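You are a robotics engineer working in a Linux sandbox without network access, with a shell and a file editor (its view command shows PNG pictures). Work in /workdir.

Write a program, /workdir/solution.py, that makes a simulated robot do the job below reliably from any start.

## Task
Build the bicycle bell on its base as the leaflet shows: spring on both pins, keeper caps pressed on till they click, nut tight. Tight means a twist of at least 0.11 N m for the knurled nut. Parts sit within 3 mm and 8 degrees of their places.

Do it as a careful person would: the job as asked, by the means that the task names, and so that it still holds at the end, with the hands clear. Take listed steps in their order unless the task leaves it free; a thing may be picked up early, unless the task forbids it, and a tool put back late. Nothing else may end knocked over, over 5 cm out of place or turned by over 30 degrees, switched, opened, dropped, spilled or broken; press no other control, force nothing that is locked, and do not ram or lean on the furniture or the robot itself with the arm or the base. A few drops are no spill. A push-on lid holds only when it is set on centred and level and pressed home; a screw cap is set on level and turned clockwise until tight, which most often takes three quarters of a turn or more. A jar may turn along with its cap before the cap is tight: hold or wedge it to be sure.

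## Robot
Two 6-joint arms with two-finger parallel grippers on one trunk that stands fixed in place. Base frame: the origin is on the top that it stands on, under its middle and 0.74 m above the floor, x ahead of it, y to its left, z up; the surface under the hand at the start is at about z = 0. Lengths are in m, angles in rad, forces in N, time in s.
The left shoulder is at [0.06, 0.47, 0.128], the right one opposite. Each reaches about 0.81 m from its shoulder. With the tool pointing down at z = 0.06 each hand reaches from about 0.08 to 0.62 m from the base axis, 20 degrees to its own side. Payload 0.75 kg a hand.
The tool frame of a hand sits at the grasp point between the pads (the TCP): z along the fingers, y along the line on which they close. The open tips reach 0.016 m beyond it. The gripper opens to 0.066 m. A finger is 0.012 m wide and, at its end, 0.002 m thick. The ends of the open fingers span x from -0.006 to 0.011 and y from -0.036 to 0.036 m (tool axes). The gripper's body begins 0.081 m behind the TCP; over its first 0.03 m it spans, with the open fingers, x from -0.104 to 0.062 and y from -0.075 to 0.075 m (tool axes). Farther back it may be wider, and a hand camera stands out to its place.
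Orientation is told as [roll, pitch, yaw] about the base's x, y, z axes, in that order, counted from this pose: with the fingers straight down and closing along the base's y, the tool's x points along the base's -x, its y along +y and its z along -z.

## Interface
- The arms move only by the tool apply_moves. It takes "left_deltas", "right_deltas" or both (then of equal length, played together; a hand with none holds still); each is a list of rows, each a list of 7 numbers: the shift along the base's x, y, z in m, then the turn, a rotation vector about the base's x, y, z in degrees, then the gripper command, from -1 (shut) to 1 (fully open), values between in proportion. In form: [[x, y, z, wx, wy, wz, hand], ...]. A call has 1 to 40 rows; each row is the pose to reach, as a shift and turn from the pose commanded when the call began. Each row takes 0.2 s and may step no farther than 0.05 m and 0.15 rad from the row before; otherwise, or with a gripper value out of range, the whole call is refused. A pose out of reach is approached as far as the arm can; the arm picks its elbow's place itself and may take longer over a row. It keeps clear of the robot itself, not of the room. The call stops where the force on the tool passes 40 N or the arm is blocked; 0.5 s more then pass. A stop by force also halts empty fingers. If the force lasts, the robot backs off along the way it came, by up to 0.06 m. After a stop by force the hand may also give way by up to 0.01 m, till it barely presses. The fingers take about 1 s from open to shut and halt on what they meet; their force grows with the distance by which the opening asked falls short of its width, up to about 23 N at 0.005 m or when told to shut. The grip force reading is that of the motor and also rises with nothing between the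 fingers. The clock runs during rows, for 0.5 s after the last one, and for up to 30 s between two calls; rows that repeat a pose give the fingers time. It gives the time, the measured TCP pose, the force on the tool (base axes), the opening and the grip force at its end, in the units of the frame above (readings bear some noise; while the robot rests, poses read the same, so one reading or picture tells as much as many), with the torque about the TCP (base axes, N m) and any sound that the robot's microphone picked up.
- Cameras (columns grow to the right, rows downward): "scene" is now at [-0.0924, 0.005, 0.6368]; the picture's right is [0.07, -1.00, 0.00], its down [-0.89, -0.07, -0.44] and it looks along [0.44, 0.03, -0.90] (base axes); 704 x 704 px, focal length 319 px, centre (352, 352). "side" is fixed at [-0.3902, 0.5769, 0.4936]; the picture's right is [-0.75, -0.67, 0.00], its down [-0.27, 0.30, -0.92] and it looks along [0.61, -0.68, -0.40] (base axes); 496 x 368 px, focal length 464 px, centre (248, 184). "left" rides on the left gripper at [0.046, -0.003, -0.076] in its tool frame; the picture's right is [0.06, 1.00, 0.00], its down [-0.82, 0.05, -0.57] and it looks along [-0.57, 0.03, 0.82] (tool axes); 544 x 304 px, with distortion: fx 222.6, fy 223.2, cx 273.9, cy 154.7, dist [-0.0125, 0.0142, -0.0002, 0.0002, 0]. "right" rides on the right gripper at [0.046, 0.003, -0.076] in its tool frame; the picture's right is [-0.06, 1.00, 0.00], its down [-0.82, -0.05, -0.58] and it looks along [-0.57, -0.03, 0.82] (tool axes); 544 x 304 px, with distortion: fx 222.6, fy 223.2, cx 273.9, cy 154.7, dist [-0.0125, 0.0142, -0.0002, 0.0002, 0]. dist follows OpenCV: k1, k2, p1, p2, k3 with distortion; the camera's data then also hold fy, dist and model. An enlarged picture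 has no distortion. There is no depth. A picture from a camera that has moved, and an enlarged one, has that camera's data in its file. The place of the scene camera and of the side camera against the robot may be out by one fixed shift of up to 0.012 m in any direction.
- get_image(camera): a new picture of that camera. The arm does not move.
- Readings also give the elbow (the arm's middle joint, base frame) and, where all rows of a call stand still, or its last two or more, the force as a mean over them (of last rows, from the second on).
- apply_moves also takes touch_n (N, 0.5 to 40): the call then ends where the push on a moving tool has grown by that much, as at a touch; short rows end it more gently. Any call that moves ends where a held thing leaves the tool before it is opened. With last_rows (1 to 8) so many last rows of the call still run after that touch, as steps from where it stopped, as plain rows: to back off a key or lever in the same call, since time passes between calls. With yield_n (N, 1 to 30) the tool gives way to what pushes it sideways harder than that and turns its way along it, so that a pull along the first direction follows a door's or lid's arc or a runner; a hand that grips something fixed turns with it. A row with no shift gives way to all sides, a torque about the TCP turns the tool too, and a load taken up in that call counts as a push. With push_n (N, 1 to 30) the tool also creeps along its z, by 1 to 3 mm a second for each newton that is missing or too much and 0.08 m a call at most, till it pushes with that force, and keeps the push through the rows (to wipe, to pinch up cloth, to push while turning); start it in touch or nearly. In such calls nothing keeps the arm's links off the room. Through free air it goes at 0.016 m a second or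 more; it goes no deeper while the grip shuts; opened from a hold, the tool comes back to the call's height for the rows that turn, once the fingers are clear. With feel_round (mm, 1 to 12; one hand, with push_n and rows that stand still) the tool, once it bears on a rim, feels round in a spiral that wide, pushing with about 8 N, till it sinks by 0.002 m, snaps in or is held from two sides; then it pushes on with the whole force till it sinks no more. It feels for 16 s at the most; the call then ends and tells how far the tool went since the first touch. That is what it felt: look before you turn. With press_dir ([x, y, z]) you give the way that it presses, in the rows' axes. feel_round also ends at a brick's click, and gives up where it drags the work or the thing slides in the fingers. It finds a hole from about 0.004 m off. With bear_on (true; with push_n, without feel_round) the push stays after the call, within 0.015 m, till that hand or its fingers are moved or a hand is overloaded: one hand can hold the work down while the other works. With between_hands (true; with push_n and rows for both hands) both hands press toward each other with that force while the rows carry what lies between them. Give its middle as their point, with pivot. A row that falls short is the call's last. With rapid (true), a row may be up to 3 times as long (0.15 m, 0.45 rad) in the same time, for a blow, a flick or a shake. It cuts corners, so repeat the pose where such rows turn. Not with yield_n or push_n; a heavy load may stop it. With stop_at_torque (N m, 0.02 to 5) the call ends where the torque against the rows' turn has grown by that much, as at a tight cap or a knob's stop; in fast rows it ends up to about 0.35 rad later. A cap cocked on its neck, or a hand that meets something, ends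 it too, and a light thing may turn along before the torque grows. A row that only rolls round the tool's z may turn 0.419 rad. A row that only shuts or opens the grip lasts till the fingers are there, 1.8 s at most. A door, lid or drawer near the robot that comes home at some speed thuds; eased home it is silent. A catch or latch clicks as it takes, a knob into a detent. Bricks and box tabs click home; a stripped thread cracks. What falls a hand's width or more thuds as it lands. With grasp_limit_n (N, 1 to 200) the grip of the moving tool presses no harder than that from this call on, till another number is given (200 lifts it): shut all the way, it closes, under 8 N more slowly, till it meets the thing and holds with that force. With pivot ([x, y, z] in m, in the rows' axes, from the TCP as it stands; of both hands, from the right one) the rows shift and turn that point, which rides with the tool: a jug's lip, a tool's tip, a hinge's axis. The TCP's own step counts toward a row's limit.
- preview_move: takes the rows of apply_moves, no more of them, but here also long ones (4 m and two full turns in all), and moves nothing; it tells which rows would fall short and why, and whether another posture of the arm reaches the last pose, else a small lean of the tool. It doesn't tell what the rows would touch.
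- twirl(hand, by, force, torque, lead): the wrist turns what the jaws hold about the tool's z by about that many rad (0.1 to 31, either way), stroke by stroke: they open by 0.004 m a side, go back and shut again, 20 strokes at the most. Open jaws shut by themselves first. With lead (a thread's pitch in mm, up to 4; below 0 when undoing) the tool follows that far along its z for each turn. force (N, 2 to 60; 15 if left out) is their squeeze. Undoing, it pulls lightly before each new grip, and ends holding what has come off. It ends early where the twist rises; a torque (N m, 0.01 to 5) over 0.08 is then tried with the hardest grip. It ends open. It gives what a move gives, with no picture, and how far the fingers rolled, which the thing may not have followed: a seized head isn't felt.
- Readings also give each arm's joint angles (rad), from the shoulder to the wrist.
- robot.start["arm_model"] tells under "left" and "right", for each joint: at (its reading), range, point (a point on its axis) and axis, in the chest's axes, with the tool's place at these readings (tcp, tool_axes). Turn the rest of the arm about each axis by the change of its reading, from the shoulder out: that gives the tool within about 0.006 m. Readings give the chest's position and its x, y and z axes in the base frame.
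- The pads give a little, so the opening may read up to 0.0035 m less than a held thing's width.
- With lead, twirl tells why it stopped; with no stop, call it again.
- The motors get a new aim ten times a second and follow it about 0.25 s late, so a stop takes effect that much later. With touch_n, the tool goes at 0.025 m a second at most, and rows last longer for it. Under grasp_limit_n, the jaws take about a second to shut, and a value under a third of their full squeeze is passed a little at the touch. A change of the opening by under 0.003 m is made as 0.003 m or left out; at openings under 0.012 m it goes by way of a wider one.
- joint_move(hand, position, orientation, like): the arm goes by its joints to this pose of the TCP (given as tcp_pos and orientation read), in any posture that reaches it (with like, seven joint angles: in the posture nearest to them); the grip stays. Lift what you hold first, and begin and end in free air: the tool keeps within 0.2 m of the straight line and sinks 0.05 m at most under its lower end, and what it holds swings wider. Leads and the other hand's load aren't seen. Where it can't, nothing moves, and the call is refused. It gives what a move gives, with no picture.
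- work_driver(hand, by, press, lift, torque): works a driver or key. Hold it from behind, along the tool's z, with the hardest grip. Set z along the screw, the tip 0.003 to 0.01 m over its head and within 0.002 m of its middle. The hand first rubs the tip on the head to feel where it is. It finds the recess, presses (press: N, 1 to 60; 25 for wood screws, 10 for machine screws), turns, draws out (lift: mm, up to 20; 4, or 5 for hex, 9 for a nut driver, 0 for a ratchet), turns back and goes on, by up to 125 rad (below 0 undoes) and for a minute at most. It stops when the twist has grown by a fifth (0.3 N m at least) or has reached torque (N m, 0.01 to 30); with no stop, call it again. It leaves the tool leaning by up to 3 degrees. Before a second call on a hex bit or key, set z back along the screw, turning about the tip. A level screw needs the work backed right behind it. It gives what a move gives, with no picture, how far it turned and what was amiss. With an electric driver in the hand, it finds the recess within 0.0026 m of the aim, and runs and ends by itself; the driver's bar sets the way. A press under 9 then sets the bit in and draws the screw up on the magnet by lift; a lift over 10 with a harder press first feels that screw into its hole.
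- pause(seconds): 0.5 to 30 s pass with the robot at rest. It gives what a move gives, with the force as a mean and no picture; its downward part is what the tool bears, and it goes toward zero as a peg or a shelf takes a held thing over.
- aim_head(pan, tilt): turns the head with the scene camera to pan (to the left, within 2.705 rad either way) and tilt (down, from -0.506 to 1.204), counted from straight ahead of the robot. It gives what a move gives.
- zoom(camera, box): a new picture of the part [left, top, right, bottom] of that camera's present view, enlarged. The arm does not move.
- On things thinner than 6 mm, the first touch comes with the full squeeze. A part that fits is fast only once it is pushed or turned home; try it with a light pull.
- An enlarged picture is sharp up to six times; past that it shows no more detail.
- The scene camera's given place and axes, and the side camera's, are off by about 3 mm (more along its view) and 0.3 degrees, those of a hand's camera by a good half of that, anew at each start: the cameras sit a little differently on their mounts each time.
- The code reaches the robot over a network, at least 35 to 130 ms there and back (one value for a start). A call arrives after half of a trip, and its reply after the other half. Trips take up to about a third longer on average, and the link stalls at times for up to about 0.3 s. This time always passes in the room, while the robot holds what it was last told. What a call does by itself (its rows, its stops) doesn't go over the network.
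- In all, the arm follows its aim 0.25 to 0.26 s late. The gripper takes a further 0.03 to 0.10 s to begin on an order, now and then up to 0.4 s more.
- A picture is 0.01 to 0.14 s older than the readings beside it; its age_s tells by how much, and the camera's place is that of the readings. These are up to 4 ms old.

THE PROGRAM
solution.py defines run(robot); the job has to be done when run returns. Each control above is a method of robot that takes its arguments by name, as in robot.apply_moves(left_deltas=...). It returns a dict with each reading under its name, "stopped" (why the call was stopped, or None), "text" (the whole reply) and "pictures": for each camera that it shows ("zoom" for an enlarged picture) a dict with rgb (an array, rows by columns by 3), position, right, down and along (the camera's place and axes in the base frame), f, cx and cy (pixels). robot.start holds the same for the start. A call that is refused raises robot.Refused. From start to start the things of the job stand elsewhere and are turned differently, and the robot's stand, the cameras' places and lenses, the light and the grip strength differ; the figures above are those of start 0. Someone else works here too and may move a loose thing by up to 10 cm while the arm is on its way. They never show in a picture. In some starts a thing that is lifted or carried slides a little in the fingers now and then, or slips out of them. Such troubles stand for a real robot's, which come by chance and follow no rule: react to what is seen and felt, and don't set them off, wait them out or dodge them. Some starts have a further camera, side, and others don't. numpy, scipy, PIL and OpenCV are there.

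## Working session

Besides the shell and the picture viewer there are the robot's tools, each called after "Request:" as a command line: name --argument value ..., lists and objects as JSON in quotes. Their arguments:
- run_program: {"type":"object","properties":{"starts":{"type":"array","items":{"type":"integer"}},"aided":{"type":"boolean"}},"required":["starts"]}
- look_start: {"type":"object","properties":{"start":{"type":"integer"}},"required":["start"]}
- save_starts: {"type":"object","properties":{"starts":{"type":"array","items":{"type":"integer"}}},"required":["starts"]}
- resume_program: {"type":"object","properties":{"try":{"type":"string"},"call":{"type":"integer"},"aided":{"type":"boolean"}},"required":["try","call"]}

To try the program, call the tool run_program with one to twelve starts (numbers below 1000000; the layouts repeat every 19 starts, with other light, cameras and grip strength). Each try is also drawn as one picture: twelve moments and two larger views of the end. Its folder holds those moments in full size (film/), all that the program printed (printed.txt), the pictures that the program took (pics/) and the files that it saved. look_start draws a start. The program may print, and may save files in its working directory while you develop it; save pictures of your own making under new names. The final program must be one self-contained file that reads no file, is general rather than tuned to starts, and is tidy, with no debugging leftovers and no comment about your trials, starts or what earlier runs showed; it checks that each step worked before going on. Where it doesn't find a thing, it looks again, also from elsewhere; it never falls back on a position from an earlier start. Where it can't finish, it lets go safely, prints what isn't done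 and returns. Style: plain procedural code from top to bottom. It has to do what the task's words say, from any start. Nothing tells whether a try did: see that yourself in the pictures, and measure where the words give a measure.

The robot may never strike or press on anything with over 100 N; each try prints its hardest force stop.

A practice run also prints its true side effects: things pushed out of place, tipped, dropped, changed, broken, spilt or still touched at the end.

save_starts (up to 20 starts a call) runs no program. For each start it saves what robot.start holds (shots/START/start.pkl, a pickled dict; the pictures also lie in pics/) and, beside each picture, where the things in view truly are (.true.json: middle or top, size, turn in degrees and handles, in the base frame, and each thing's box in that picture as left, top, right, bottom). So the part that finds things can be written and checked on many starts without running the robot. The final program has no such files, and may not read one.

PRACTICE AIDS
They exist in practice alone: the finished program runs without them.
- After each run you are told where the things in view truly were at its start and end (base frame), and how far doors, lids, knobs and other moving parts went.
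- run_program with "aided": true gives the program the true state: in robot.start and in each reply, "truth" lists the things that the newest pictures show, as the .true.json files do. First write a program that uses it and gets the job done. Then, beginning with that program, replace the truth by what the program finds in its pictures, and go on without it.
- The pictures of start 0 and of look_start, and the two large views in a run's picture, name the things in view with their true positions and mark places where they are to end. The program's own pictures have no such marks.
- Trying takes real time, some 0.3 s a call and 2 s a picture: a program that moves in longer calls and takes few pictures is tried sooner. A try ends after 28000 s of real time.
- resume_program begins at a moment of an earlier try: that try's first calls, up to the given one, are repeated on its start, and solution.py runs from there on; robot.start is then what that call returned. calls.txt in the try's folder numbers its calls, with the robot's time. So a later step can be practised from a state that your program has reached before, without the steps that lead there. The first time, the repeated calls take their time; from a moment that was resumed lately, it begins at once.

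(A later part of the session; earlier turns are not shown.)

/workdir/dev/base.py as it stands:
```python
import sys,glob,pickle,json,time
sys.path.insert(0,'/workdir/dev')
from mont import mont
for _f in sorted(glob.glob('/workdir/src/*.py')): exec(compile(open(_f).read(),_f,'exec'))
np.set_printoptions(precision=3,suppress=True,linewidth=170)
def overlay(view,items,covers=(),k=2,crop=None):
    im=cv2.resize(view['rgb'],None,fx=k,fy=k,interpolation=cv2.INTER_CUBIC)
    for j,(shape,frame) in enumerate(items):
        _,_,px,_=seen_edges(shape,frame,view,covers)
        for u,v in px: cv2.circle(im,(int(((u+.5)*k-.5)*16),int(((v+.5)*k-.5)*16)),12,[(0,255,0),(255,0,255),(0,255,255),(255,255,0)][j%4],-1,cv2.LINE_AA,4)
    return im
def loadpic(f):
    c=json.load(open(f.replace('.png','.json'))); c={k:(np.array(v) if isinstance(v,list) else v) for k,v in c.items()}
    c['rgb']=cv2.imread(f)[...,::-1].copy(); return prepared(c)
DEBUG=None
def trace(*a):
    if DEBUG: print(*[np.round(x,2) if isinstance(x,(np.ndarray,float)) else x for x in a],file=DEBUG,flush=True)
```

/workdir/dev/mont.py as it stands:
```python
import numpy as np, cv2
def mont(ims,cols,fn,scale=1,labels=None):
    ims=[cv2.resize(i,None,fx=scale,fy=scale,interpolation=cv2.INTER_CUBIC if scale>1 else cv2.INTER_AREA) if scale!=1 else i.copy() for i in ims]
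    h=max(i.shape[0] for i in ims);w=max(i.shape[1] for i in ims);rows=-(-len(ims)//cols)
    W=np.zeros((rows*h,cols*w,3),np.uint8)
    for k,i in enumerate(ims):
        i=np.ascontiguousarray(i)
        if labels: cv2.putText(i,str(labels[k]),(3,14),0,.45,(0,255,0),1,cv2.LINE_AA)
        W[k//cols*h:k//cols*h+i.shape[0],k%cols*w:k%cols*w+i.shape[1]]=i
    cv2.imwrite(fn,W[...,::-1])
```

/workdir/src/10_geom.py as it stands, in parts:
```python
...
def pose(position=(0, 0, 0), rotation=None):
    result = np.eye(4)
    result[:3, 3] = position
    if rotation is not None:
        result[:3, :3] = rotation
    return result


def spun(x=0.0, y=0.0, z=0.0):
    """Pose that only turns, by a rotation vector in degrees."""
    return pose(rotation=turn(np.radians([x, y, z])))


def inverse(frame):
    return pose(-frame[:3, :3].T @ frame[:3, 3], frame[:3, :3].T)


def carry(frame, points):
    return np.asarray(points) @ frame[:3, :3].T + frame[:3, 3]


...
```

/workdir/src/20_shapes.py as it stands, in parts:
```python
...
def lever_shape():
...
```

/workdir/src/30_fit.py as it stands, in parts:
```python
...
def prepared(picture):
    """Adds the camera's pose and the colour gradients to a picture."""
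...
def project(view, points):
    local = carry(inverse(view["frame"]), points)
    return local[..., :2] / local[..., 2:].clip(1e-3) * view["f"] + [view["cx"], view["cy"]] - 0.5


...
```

Request:
run_program --starts '[10,11,12,13,14,15,16,17,18]' --aided true

```text
start 10: the program ran to its end; ended at 12 s after 19 calls; force stops 0; side effects: none; picture: runs/014_start10/film.png
truly, at the start (base frame, m): thumb lever middle [0.206, 0.221, 0.032], turned -91.0 degrees; return spring middle [0.21, 0.124, 0.025], turned -91.0 degrees; step gear middle [0.118, 0.231, 0.027], turned -91.0 degrees; bell rotor middle [0.143, -0.084, 0.013], turned -92.0 degrees; striker ring middle [0.223, -0.127, 0.025], turned -74.0 degrees; striker ring middle [0.238, -0.18, 0.025], turned -74.0 degrees; bell dome middle [0.188, -0.311, 0.018], turned -26.0 degrees; keeper cap middle [0.252, -0.228, 0.024], turned -74.0 degrees; keeper cap middle [0.264, -0.271, 0.024], turned -74.0 degrees; knurled nut middle [0.305, -0.258, 0.021], turned 52.0 degrees; dome board middle [0.295, -0.179, 0.013], turned -74.0 degrees; gear board middle [0.166, 0.175, 0.016], turned -91.0 degrees; leaflet middle [0.615, 0.006, 0.133], turned -104.0 degrees
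truly, at the end (base frame, m): thumb lever middle [0.206, 0.221, 0.032], turned -91.0 degrees; return spring middle [0.21, 0.124, 0.025], turned -91.0 degrees; step gear middle [0.118, 0.231, 0.027], turned -91.0 degrees; bell rotor middle [0.143, -0.084, 0.013], turned -92.0 degrees; striker ring middle [0.223, -0.127, 0.025], turned -74.0 degrees; striker ring middle [0.238, -0.18, 0.025], turned -74.0 degrees; bell dome middle [0.188, -0.311, 0.018], turned -26.0 degrees; keeper cap middle [0.252, -0.228, 0.024], turned -74.0 degrees; keeper cap middle [0.264, -0.271, 0.024], turned -74.0 degrees; knurled nut middle [0.305, -0.258, 0.021], turned 52.0 degrees; dome board middle [0.295, -0.179, 0.013], turned -74.0 degrees; gear board middle [0.166, 0.175, 0.016], turned -91.0 degrees
15 2110.3 -1324.5 574 353.7

start 11: the program ran to its end; ended at 10 s after 16 calls; force stops 0; side effects: none; picture: runs/014_start11/film.png
truly, at the start (base frame, m): thumb lever middle [0.226, 0.254, 0.032], turned -76.0 degrees; return spring middle [0.256, 0.161, 0.025], turned -76.0 degrees; step gear middle [0.138, 0.239, 0.027], turned -76.0 degrees; bell rotor middle [0.392, 0.085, 0.013], turned -22.0 degrees; striker ring middle [0.233, -0.105, 0.025], turned -77.0 degrees; striker ring middle [0.246, -0.159, 0.025], turned -77.0 degrees; bell dome middle [0.355, -0.198, 0.032], turned 57.0 degrees; keeper cap middle [0.257, -0.207, 0.024], turned -77.0 degrees; keeper cap middle [0.267, -0.251, 0.024], turned -77.0 degrees; knurled nut middle [0.26, -0.317, 0.007], turned -36.0 degrees; dome board middle [0.303, -0.161, 0.013], turned -77.0 degrees; gear board middle [0.2, 0.198, 0.016], turned -76.0 degrees; leaflet middle [0.648, -0.009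, 0.133], turned -95.0 degrees
truly, at the end (base frame, m): thumb lever middle [0.226, 0.254, 0.032], turned -76.0 degrees; return spring middle [0.256, 0.161, 0.025], turned -76.0 degrees; step gear middle [0.138, 0.239, 0.027], turned -76.0 degrees; bell rotor middle [0.392, 0.085, 0.013], turned -22.0 degrees; striker ring middle [0.233, -0.105, 0.025], turned -77.0 degrees; striker ring middle [0.246, -0.159, 0.025], turned -77.0 degrees; bell dome middle [0.355, -0.198, 0.032], turned 57.0 degrees; keeper cap middle [0.257, -0.207, 0.024], turned -77.0 degrees; keeper cap middle [0.267, -0.251, 0.024], turned -77.0 degrees; knurled nut middle [0.26, -0.317, 0.007], turned -36.0 degrees; gear board middle [0.2, 0.198, 0.016], turned -76.0 degrees; dome board middle [0.303, -0.161, 0.013], turned -77.0 degrees
12 1904.4 -763.7 480 319.2

start 12: the program ran to its end; ended at 9 s after 12 calls; force stops 0; side effects: none; picture: runs/014_start12/film.png
truly, at the start (base frame, m): thumb lever middle [0.359, 0.171, 0.032], turned -129.0 degrees; return spring middle [0.303, 0.091, 0.025], turned -129.0 degrees; step gear middle [0.295, 0.233, 0.027], turned -129.0 degrees; bell rotor middle [0.213, -0.084, 0.013], turned -10.0 degrees; striker ring middle [0.15, -0.198, 0.025], turned -98.0 degrees; striker ring middle [0.142, -0.253, 0.025], turned -98.0 degrees; bell dome middle [0.296, -0.203, 0.027], turned -61.0 degrees; keeper cap middle [0.135, -0.302, 0.024], turned -98.0 degrees; keeper cap middle [0.129, -0.347, 0.024], turned -98.0 degrees; knurled nut middle [0.057, -0.221, 0.008], turned 39.0 degrees; gear board middle [0.3, 0.158, 0.016], turned -129.0 degrees; dome board middle [0.195, -0.275, 0.013], turned -98.0 degrees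; leaflet middle [0.62, -0.027, 0.133], turned -93.0 degrees
truly, at the end (base frame, m): thumb lever middle [0.359, 0.171, 0.032], turned -129.0 degrees; return spring middle [0.303, 0.091, 0.025], turned -129.0 degrees; step gear middle [0.295, 0.233, 0.027], turned -129.0 degrees; bell rotor middle [0.213, -0.084, 0.013], turned -10.0 degrees; striker ring middle [0.15, -0.198, 0.025], turned -98.0 degrees; striker ring middle [0.142, -0.253, 0.025], turned -98.0 degrees; bell dome middle [0.296, -0.203, 0.027], turned -61.0 degrees; keeper cap middle [0.135, -0.302, 0.024], turned -98.0 degrees; keeper cap middle [0.129, -0.347, 0.024], turned -98.0 degrees; knurled nut middle [0.057, -0.221, 0.008], turned 39.0 degrees; dome board middle [0.195, -0.275, 0.013], turned -98.0 degrees; gear board middle [0.3, 0.158, 0.016], turned -129.0 degrees
8 1643.7 -948.6 511 275.5

start 13: the program ran to its end; ended at 11 s after 12 calls; force stops 0; side effects: none; picture: runs/014_start13/film.png
truly, at the start (base frame, m): thumb lever middle [0.291, 0.326, 0.032], turned -73.0 degrees; return spring middle [0.326, 0.235, 0.025], turned -73.0 degrees; step gear middle [0.204, 0.307, 0.027], turned -73.0 degrees; bell rotor middle [0.312, 0.038, 0.013], turned 13.0 degrees; striker ring middle [0.172, -0.151, 0.025], turned -106.0 degrees; striker ring middle [0.157, -0.204, 0.025], turned -106.0 degrees; bell dome middle [0.085, -0.141, 0.018], turned -3.0 degrees; keeper cap middle [0.143, -0.252, 0.024], turned -106.0 degrees; keeper cap middle [0.131, -0.295, 0.024], turned -106.0 degrees; knurled nut middle [0.348, -0.022, 0.007], turned 128.0 degrees; dome board middle [0.206, -0.233, 0.013], turned -106.0 degrees; gear board middle [0.268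, 0.269, 0.016], turned -73.0 degrees; leaflet middle [0.558, 0.01, 0.133], turned -105.0 degrees
truly, at the end (base frame, m): thumb lever middle [0.291, 0.326, 0.032], turned -73.0 degrees; return spring middle [0.326, 0.235, 0.025], turned -73.0 degrees; step gear middle [0.204, 0.307, 0.027], turned -73.0 degrees; bell rotor middle [0.312, 0.038, 0.013], turned 13.0 degrees; striker ring middle [0.172, -0.151, 0.025], turned -106.0 degrees; striker ring middle [0.157, -0.204, 0.025], turned -106.0 degrees; bell dome middle [0.085, -0.141, 0.018], turned -3.0 degrees; keeper cap middle [0.143, -0.252, 0.024], turned -106.0 degrees; keeper cap middle [0.131, -0.295, 0.024], turned -106.0 degrees; knurled nut middle [0.348, -0.022, 0.007], turned 128.0 degrees; gear board middle [0.268, 0.269, 0.016], turned -73.0 degrees; dome board middle [0.206, -0.233, 0.013], turned -106.0 degrees; stock pack middle [0.622, -0.52, 0.03], turned -98.0 degrees
8 1743.2 -883.0 500 292.2

start 14: the program ran to its end; ended at 12 s after 16 calls; force stops 0; side effects: none; picture: runs/014_start14/film.png
truly, at the start (base frame, m): thumb lever middle [0.242, 0.199, 0.032], turned -54.0 degrees; return spring middle [0.304, 0.124, 0.025], turned -54.0 degrees; step gear middle [0.166, 0.154, 0.027], turned -54.0 degrees; bell rotor middle [0.204, -0.074, 0.013], turned 73.0 degrees; striker ring middle [0.206, -0.219, 0.025], turned -72.0 degrees; striker ring middle [0.223, -0.271, 0.025], turned -72.0 degrees; bell dome middle [0.378, -0.109, 0.021], turned -115.0 degrees; keeper cap middle [0.239, -0.319, 0.024], turned -72.0 degrees; keeper cap middle [0.253, -0.362, 0.024], turned -72.0 degrees; knurled nut middle [0.242, -0.427, 0.007], turned 101.0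 degrees; dome board middle [0.28, -0.268, 0.013], turned -72.0 degrees; gear board middle [0.238, 0.139, 0.016], turned -54.0 degrees; leaflet middle [0.575, -0.08, 0.133], turned -97.0 degrees
truly, at the end (base frame, m): thumb lever middle [0.242, 0.199, 0.032], turned -54.0 degrees; return spring middle [0.304, 0.124, 0.025], turned -54.0 degrees; step gear middle [0.166, 0.154, 0.027], turned -54.0 degrees; bell rotor middle [0.204, -0.074, 0.013], turned 73.0 degrees; striker ring middle [0.206, -0.219, 0.025], turned -72.0 degrees; striker ring middle [0.223, -0.271, 0.025], turned -72.0 degrees; bell dome middle [0.378, -0.109, 0.021], turned -115.0 degrees; keeper cap middle [0.239, -0.319, 0.024], turned -72.0 degrees; keeper cap middle [0.253, -0.362, 0.024], turned -72.0 degrees; knurled nut middle [0.242, -0.427, 0.007], turned 101.0 degrees; dome board middle [0.28, -0.268, 0.013], turned -72.0 degrees; gear board middle [0.238, 0.139, 0.016], turned -54.0 degrees
12 1888.9 -775.6 482 316.6

start 15: the program ran to its end; ended at 9 s after 12 calls; force stops 0; side effects: none; picture: runs/014_start15/film.png
truly, at the start (base frame, m): thumb lever middle [0.382, 0.352, 0.032], turned -90.0 degrees; return spring middle [0.388, 0.255, 0.025], turned -90.0 degrees; step gear middle [0.294, 0.36, 0.027], turned -90.0 degrees; bell rotor middle [0.198, 0.298, 0.013], turned 67.0 degrees; striker ring middle [0.137, -0.14, 0.025], turned -68.0 degrees; striker ring middle [0.158, -0.191, 0.025], turned -68.0 degrees; bell dome middle [0.284, -0.313, 0.018], turned 30.0 degrees; keeper cap middle [0.177, -0.237, 0.024], turned -68.0 degrees; keeper cap middle [0.194, -0.279, 0.024], turned -68.0 degrees; knurled nut middle [0.345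, -0.034, 0.007], turned 125.0 degrees; dome board middle [0.215, -0.184, 0.013], turned -68.0 degrees; gear board middle [0.344, 0.305, 0.016], turned -90.0 degrees; leaflet middle [0.61, 0.091, 0.133], turned -100.0 degrees
truly, at the end (base frame, m): thumb lever middle [0.382, 0.352, 0.032], turned -90.0 degrees; return spring middle [0.388, 0.255, 0.025], turned -90.0 degrees; step gear middle [0.294, 0.36, 0.027], turned -90.0 degrees; bell rotor middle [0.198, 0.298, 0.013], turned 67.0 degrees; striker ring middle [0.137, -0.14, 0.025], turned -68.0 degrees; striker ring middle [0.158, -0.191, 0.025], turned -68.0 degrees; bell dome middle [0.284, -0.313, 0.018], turned 30.0 degrees; keeper cap middle [0.177, -0.237, 0.024], turned -68.0 degrees; keeper cap middle [0.194, -0.279, 0.024], turned -68.0 degrees; knurled nut middle [0.345, -0.034, 0.007], turned 125.0 degrees; gear board middle [0.344, 0.305, 0.016], turned -90.0 degrees; dome board middle [0.215, -0.184, 0.013], turned -68.0 degrees
8 1778.7 -853.2 495 298.1

start 16: the program ran to its end; ended at 11 s after 12 calls; force stops 0; side effects: none; picture: runs/014_start16/film.png
truly, at the start (base frame, m): thumb lever middle [0.246, 0.211, 0.032], turned -73.0 degrees; return spring middle [0.281, 0.12, 0.025], turned -73.0 degrees; step gear middle [0.159, 0.193, 0.027], turned -73.0 degrees; bell rotor middle [0.135, -0.067, 0.013], turned 154.0 degrees; striker ring middle [0.208, -0.17, 0.025], turned -78.0 degrees; striker ring middle [0.22, -0.224, 0.025], turned -78.0 degrees; bell dome middle [0.082, -0.146, 0.018], turned -90.0 degrees; keeper cap middle [0.231, -0.273, 0.024], turned -78.0 degrees; keeper cap middle [0.24, -0.317, 0.024], turned -78.0 degrees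; knurled nut middle [0.187, -0.408, 0.007], turned 100.0 degrees; dome board middle [0.277, -0.227, 0.013], turned -78.0 degrees; gear board middle [0.223, 0.155, 0.016], turned -73.0 degrees; leaflet middle [0.551, -0.099, 0.133], turned -77.0 degrees
truly, at the end (base frame, m): thumb lever middle [0.246, 0.211, 0.032], turned -73.0 degrees; return spring middle [0.281, 0.12, 0.025], turned -73.0 degrees; step gear middle [0.159, 0.193, 0.027], turned -73.0 degrees; bell rotor middle [0.135, -0.067, 0.013], turned 154.0 degrees; striker ring middle [0.208, -0.17, 0.025], turned -78.0 degrees; striker ring middle [0.22, -0.224, 0.025], turned -78.0 degrees; bell dome middle [0.082, -0.146, 0.018], turned -90.0 degrees; keeper cap middle [0.231, -0.273, 0.024], turned -78.0 degrees; keeper cap middle [0.24, -0.317, 0.024], turned -78.0 degrees; knurled nut middle [0.187, -0.408, 0.007], turned 100.0 degrees; dome board middle [0.277, -0.227, 0.013], turned -78.0 degrees; gear board middle [0.223, 0.155, 0.016], turned -73.0 degrees; stock pack middle [0.622, -0.57, 0.03], turned -98.0 degrees
8 1654.4 -942.6 510 277.3

start 17: the program ran to its end; ended at 9 s after 12 calls; force stops 0; side effects: none; picture: runs/014_start17/film.png
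truly, at the start (base frame, m): thumb lever middle [0.272, 0.23, 0.032], turned -105.0 degrees; return spring middle [0.254, 0.134, 0.025], turned -105.0 degrees; step gear middle [0.189, 0.259, 0.027], turned -105.0 degrees; bell rotor middle [0.363, 0.435, 0.013], turned -142.0 degrees; striker ring middle [0.207, -0.06, 0.025], turned -107.0 degrees; striker ring middle [0.19, -0.112, 0.025], turned -107.0 degrees; bell dome middle [0.073, -0.224, 0.018], turned -124.0 degrees; keeper cap middle [0.175, -0.16, 0.024], turned -107.0 degrees; keeper cap middle [0.162, -0.203, 0.024], turned -107.0 degrees; knurled nut middle [0.353, 0.023, 0.013], turned 37.0 degrees; dome board middle [0.238, -0.143, 0.013], turned -107.0 degrees; gear board middle [0.224, 0.194, 0.016], turned -105.0 degrees; leaflet middle [0.568, 0.165, 0.133], turned -109.0 degrees
truly, at the end (base frame, m): thumb lever middle [0.272, 0.23, 0.032], turned -105.0 degrees; step gear middle [0.189, 0.259, 0.027], turned -105.0 degrees; bell rotor middle [0.363, 0.435, 0.013], turned -142.0 degrees; striker ring middle [0.207, -0.06, 0.025], turned -107.0 degrees; striker ring middle [0.19, -0.112, 0.025], turned -107.0 degrees; bell dome middle [0.073, -0.224, 0.018], turned -124.0 degrees; keeper cap middle [0.175, -0.16, 0.024], turned -107.0 degrees; keeper cap middle [0.162, -0.203, 0.024], turned -107.0 degrees; knurled nut middle [0.353, 0.023, 0.013], turned 37.0 degrees; gear board middle [0.224, 0.194, 0.016], turned -105.0 degrees; dome board middle [0.238, -0.143, 0.013], turned -107.0 degrees; leaflet middle [0.568, 0.165, 0.133], turned -109.0 degrees
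8 1648.2 -948.6 511 276.3

start 18: the program ran to its end; ended at 9 s after 16 calls; force stops 0; side effects: none; picture: runs/014_start18/film.png
truly, at the start (base frame, m): thumb lever middle [0.269, 0.217, 0.032], turned -118.0 degrees; return spring middle [0.23, 0.127, 0.025], turned -118.0 degrees; step gear middle [0.195, 0.265, 0.027], turned -118.0 degrees; bell rotor middle [0.141, -0.071, 0.013], turned -170.0 degrees; striker ring middle [0.062, -0.16, 0.025], turned -100.0 degrees; striker ring middle [0.052, -0.214, 0.025], turned -100.0 degrees; bell dome middle [0.247, -0.11, 0.018], turned 92.0 degrees; keeper cap middle [0.043, -0.264, 0.024], turned -100.0 degrees; keeper cap middle [0.035, -0.308, 0.024], turned -100.0 degrees; knurled nut middle [0.153, -0.338, 0.021], turned -91.0 degrees; leaflet middle [0.496, 0.025, 0.133], turned -96.0 degrees; gear board middle [0.213, 0.193, 0.016], turned -118.0 degrees; dome board middle [0.103, -0.239, 0.013], turned -100.0 degrees
truly, at the end (base frame, m): thumb lever middle [0.269, 0.217, 0.032], turned -118.0 degrees; return spring middle [0.23, 0.127, 0.025], turned -118.0 degrees; step gear middle [0.195, 0.265, 0.027], turned -118.0 degrees; bell rotor middle [0.141, -0.071, 0.013], turned -170.0 degrees; striker ring middle [0.062, -0.16, 0.025], turned -100.0 degrees; striker ring middle [0.052, -0.214, 0.025], turned -100.0 degrees; bell dome middle [0.247, -0.11, 0.018], turned 92.0 degrees; keeper cap middle [0.043, -0.264, 0.024], turned -100.0 degrees; keeper cap middle [0.035, -0.308, 0.024], turned -100.0 degrees; knurled nut middle [0.153, -0.338, 0.021], turned -91.0 degrees; gear board middle [0.213, 0.193, 0.016], turned -118.0 degrees; dome board middle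 [0.103, -0.239, 0.013], turned -100.0 degrees; stock pack middle [0.572, -0.52, 0.03], turned -98.0 degrees
12 1967.1 -721.9 473 329.7
```

```bash
cd /workdir
ls runs | tail -20
```

```text
012_start5
013_start0
013_start1
013_start2
013_start3
013_start4
013_start5
013_start6
013_start7
013_start8
013_start9
014_start10
014_start11
014_start12
014_start13
014_start14
014_start15
014_start16
014_start17
014_start18
```

```bash
cd /workdir; cat > dev/fake.py <<'E'
import pickle,glob,cv2,numpy as np
class Fake:
    """offline robot: scene zoom from the 6x mosaic of the parked survey"""
    def __init__(s,n):
        o=pickle.load(open(glob.glob(f'/workdir/runs/01[34]_start{n}/out.pkl')[0],'rb')); s.scene=o['scene']; s.start=dict(o['start']); s.pics=0
        s.truth=pickle.load(open(f'/workdir/shots/{n}/start.pkl','rb')).get('truth') 
        import json
        T={}
        for f in glob.glob(f'/workdir/shots/{n}/pics/*.true.json'):
            for t in json.load(open(f))['things']: T[(t['name'],tuple(t['centre']))]=t
        for t in o['truth'] or []: T[(t['name'],tuple(t['centre']))]=t
        s.truth=list(T.values())
        uv=np.array([t[0] for t in o['tiles']]); s.lo=uv.min(0); n=(uv.max(0)-s.lo)//118+1
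        s.lo=s.lo-118; n=n+2
        s.big=cv2.warpAffine(s.scene['rgb'],np.array([[704/118,0,(.5-s.lo[0])*704/118-.5],[0,704/118,(.5-s.lo[1])*704/118-.5]]),(n[0]*704,n[1]*704),flags=cv2.INTER_CUBIC)
        for (u,v),p in o['tiles']:
            a,b=(u-s.lo[0])//118*704,(v-s.lo[1])//118*704; s.big[b:b+704,a:a+704]=cv2.imdecode(p['rgb'],1)
        (u,v),p=o['tiles'][0]; s.k=p['f']/s.scene['f']; s.cx=p['cx']+704; s.cy=p['cy']+704; s.p=p
    def get_image(s,camera): s.pics+=1; return dict(pictures={camera:dict(s.scene)})
    def aim_head(s,**k): pass
    def zoom(s,camera,box):
        s.pics+=1; l,t,r,b=box; z=704/max(r-l,b-t); m=z/s.k; x0=(l-s.lo[0])*s.k; y0=(t-s.lo[1])*s.k
        src=s.big if m>.7 else cv2.GaussianBlur(s.big,(0,0),.35/m)
        im=cv2.warpAffine(src,np.array([[m,0,(.5-x0)*m-.5],[0,m,(.5-y0)*m-.5]]),(round((r-l)*z),round((b-t)*z)),flags=cv2.INTER_LINEAR)
        return dict(pictures=dict(zoom=dict(s.p,rgb=im,f=s.p['f']*m,cx=(s.cx-x0)*m,cy=(s.cy-y0)*m)))
E
cat > /tmp/t.py <<'E'
exec(open('/workdir/dev/base.py').read())
from fake import Fake
ims=[]
for n in (1,4,7,9,12,17):
    r=Fake(n); W=prepared(r.scene); px=project(W,np.array([[x,y,0] for x in(0,.5) for y in(-.45,.45)])); lo=px.min(0); hi=px.max(0); c=(lo+hi)/2; h=(hi-lo)/2
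    im=r.zoom('scene',[c[0]-h[0],c[1]-h[1]*1.2,c[0]+h[0],c[1]+h[1]])['pictures']['zoom']['rgb']; ims.append(im)
mont(ims,2,'pics/a.png',1.3,[1,4,7,9,12,17]); print({k:v for k,v in r.scene.items() if k!='rgb'},{k:v for k,v in r.p.items() if k!='rgb'})
E
python /tmp/t.py
```

```text
{'position': array([-0.096,  0.   ,  0.634]), 'right': array([ 0.002, -1.   ,  0.   ]), 'down': array([-0.913, -0.002, -0.409]), 'along': array([ 0.409,  0.001, -0.913]), 'f': 276.3, 'cx': 352.0, 'cy': 352.0, 'age_s': 0.041} {'position': array([-0.096,  0.   ,  0.634]), 'right': array([ 0.002, -1.   ,  0.   ]), 'down': array([-0.913, -0.002, -0.409]), 'along': array([ 0.409,  0.001, -0.913]), 'f': 1648.2, 'cx': 1163.4, 'cy': 650.3, 'age_s': 0.032}
```

View /workdir/pics/a.png

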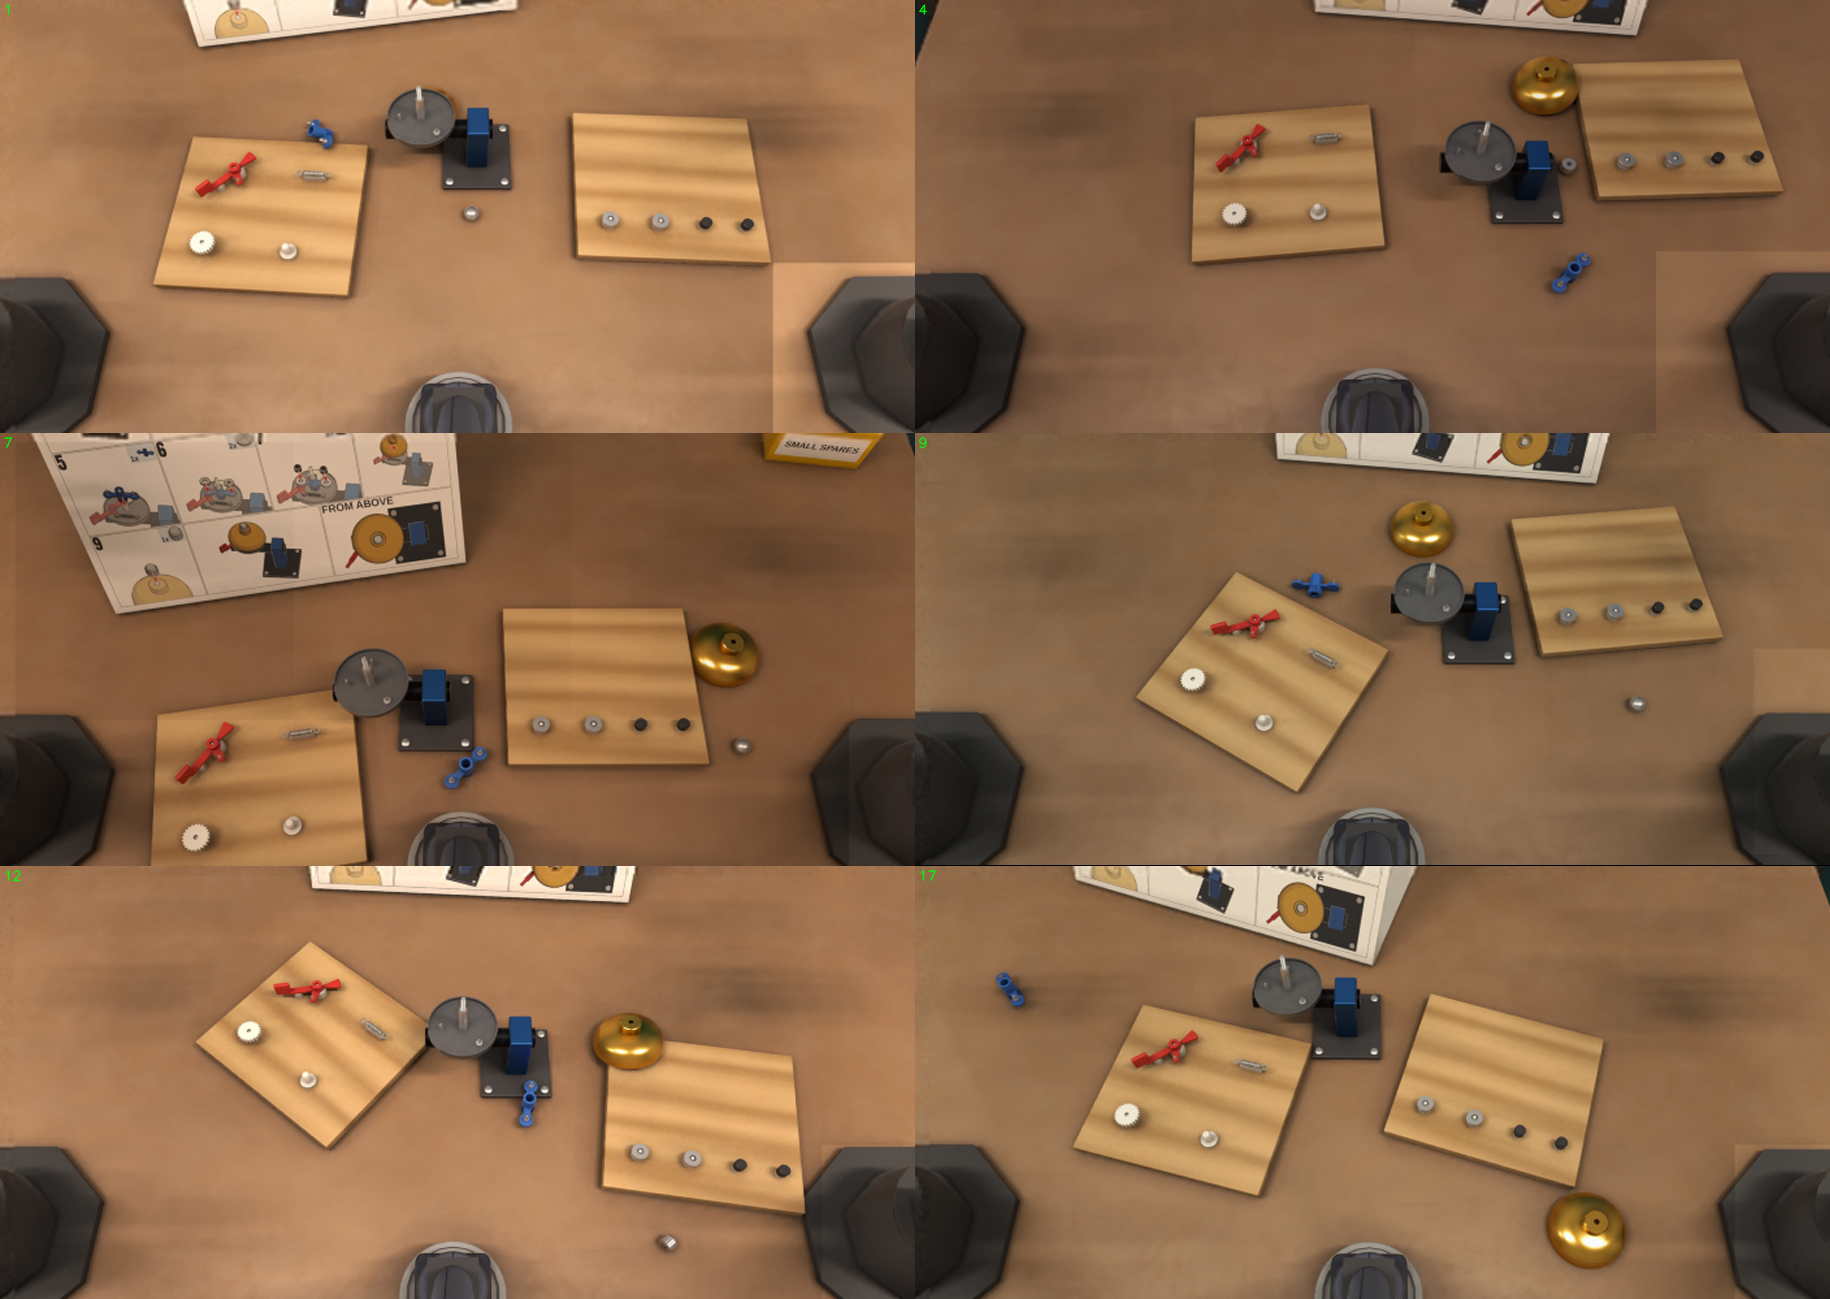

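```bash
cd /workdir; cat > /tmp/t.py <<'E'
exec(open('/workdir/dev/base.py').read())
from fake import Fake
import collections
D=collections.defaultdict(list)
for n in range(19):
    T=Fake(n).truth; B={t['name']:t for t in T}
    for t in T:
        b='gear board' if t['name'] in('thumb lever','return spring','step gear') else 'dome board' if t['name'] in('striker ring','keeper cap') else None
        if b and b in B:
            p=carry(inverse(pose(B[b]['centre'])@spun(z=B[b]['yaw'])),t['centre'])*1e3; D[(t['name'],round(p[0]/20))].append([*p[:2],t['centre'][2]*1e3,*np.array(t['foot_top_z'])*1e3])
for k,v in D.items(): print(k,len(v),np.mean(v,0),np.std(v,0)[:2])
c=np.concatenate([s['corners'] for s in lever_shape()['solids']]); print((c.min(0)+c.max(0))*500,(c.max(0)-c.min(0))*1e3)
ims=[]
r=Fake(15); W=prepared(r.scene); B={t['name']:t for t in r.truth}
for b in('gear board','dome board'):
    F=pose([*B[b]['centre'][:2],0])@spun(z=B[b]['yaw']); c=project(W,F[:3,3]); v=prepared(r.zoom('scene',[c[0]-58,c[1]-58,c[0]+58,c[1]+58])['pictures']['zoom'])
    g=np.stack(np.meshgrid(np.arange(-110,110,.25),np.arange(100,-100,-.25)),-1)*MM
    ims.append(cv2.remap(v['rgb'],project(v,carry(F,np.dstack([g,np.full(g.shape[:2],.023)]))).astype(np.float32),None,cv2.INTER_CUBIC))
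mont(ims,2,'pics/a.png',.9)
V=pickle.load(open('runs/004_start15/views.pkl','rb')); print([(v['name'],v['k']) for v in V])
mont([v['pic']['rgb'] for v in V if any(k in v['name'] for k in('lever','spring','gear','ring','cap'))][:20],4,'pics/b.png',.8)
E
python /tmp/t.py
```

```text
('thumb lever', -2) 19 [-47.37  38.04  32.    23.    40.  ] [0.491 0.522]
('return spring', 2) 10 [49.567 45.059 25.    22.    28.   ] [0.326 0.547]
('step gear', -3) 19 [-54.798 -50.09   27.     23.     32.   ] [0.454 0.479]
('striker ring', -4) 12 [-70.287 -55.102  25.     23.     26.   ] [0.269 0.621]
('striker ring', -1) 19 [-14.982 -55.201  25.     23.     26.   ] [0.475 0.31 ]
('keeper cap', 2) 18 [ 34.932 -55.13   24.     20.     28.   ] [0.522 0.461]
('keeper cap', 4) 18 [ 79.902 -55.111  24.     20.     28.   ] [0.509 0.409]
('return spring', 3) 9 [50.463 44.815 25.    22.    28.   ] [0.252 0.49 ]
('striker ring', -3) 7 [-69.549 -55.303  25.     23.     26.   ] [0.37  0.307]
[-6.581 -6.042  8.   ] [55.445 63.361 16.   ]
[('base', 2), ('base', 3.2), ('base', 2), ('base', 3.2), ('base', 2), ('base', 3.2), ('base', 2), ('base', 3.2), ('base', 2), ('base', 3.2), ('base', 2), ('base', 3.2), ('base', 2), ('base', 3.2), ('base', 2), ('base', 3.2), ('thumb lever', 2), ('thumb lever', 4), ('thumb lever', 2), ('thumb lever', 4), ('thumb lever', 2), ('thumb lever', 4), ('thumb lever', 2), ('thumb lever', 4), ('thumb lever', 2), ('thumb lever', 4), ('thumb lever', 2), ('thumb lever', 4), ('return spring', 2), ('return spring', 4), ('return spring', 2), ('return spring', 4), ('return spring', 2), ('return spring', 4), ('return spring', 2), ('return spring', 4), ('return spring', 2), ('return spring', 4), ('return spring', 2), ('return spring', 4), ('step gear', 2), ('step gear', 4), ('step gear',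 2), ('step gear', 4), ('step gear', 2), ('step gear', 4), ('step gear', 2), ('step gear', 4), ('step gear', 2), ('step gear', 4), ('step gear', 2), ('step gear', 4), ('bell rotor', 2), ('bell rotor', 4), ('bell rotor', 2), ('bell rotor', 4), ('bell rotor', 2), ('bell rotor', 4), ('bell rotor', 2), ('bell rotor', 4), ('bell rotor', 2), ('bell rotor', 4), ('bell rotor', 2), ('bell rotor', 4), ('striker ring', 2), ('striker ring', 5), ('striker ring', 2), ('striker ring', 5), ('striker ring', 2), ('striker ring', 5), ('keeper cap', 2), ('keeper cap', 5), ('keeper cap', 2), ('keeper cap', 5), ('keeper cap', 2), ('keeper cap', 5), ('knurled nut', 2), ('knurled nut', 5), ('knurled nut', 2), ('knurled nut', 5), ('bell dome', 2), ('bell dome', 3), ('bell dome', 2), ('bell dome', 3), ('bell dome', 2), ('bell dome', 3)]
```

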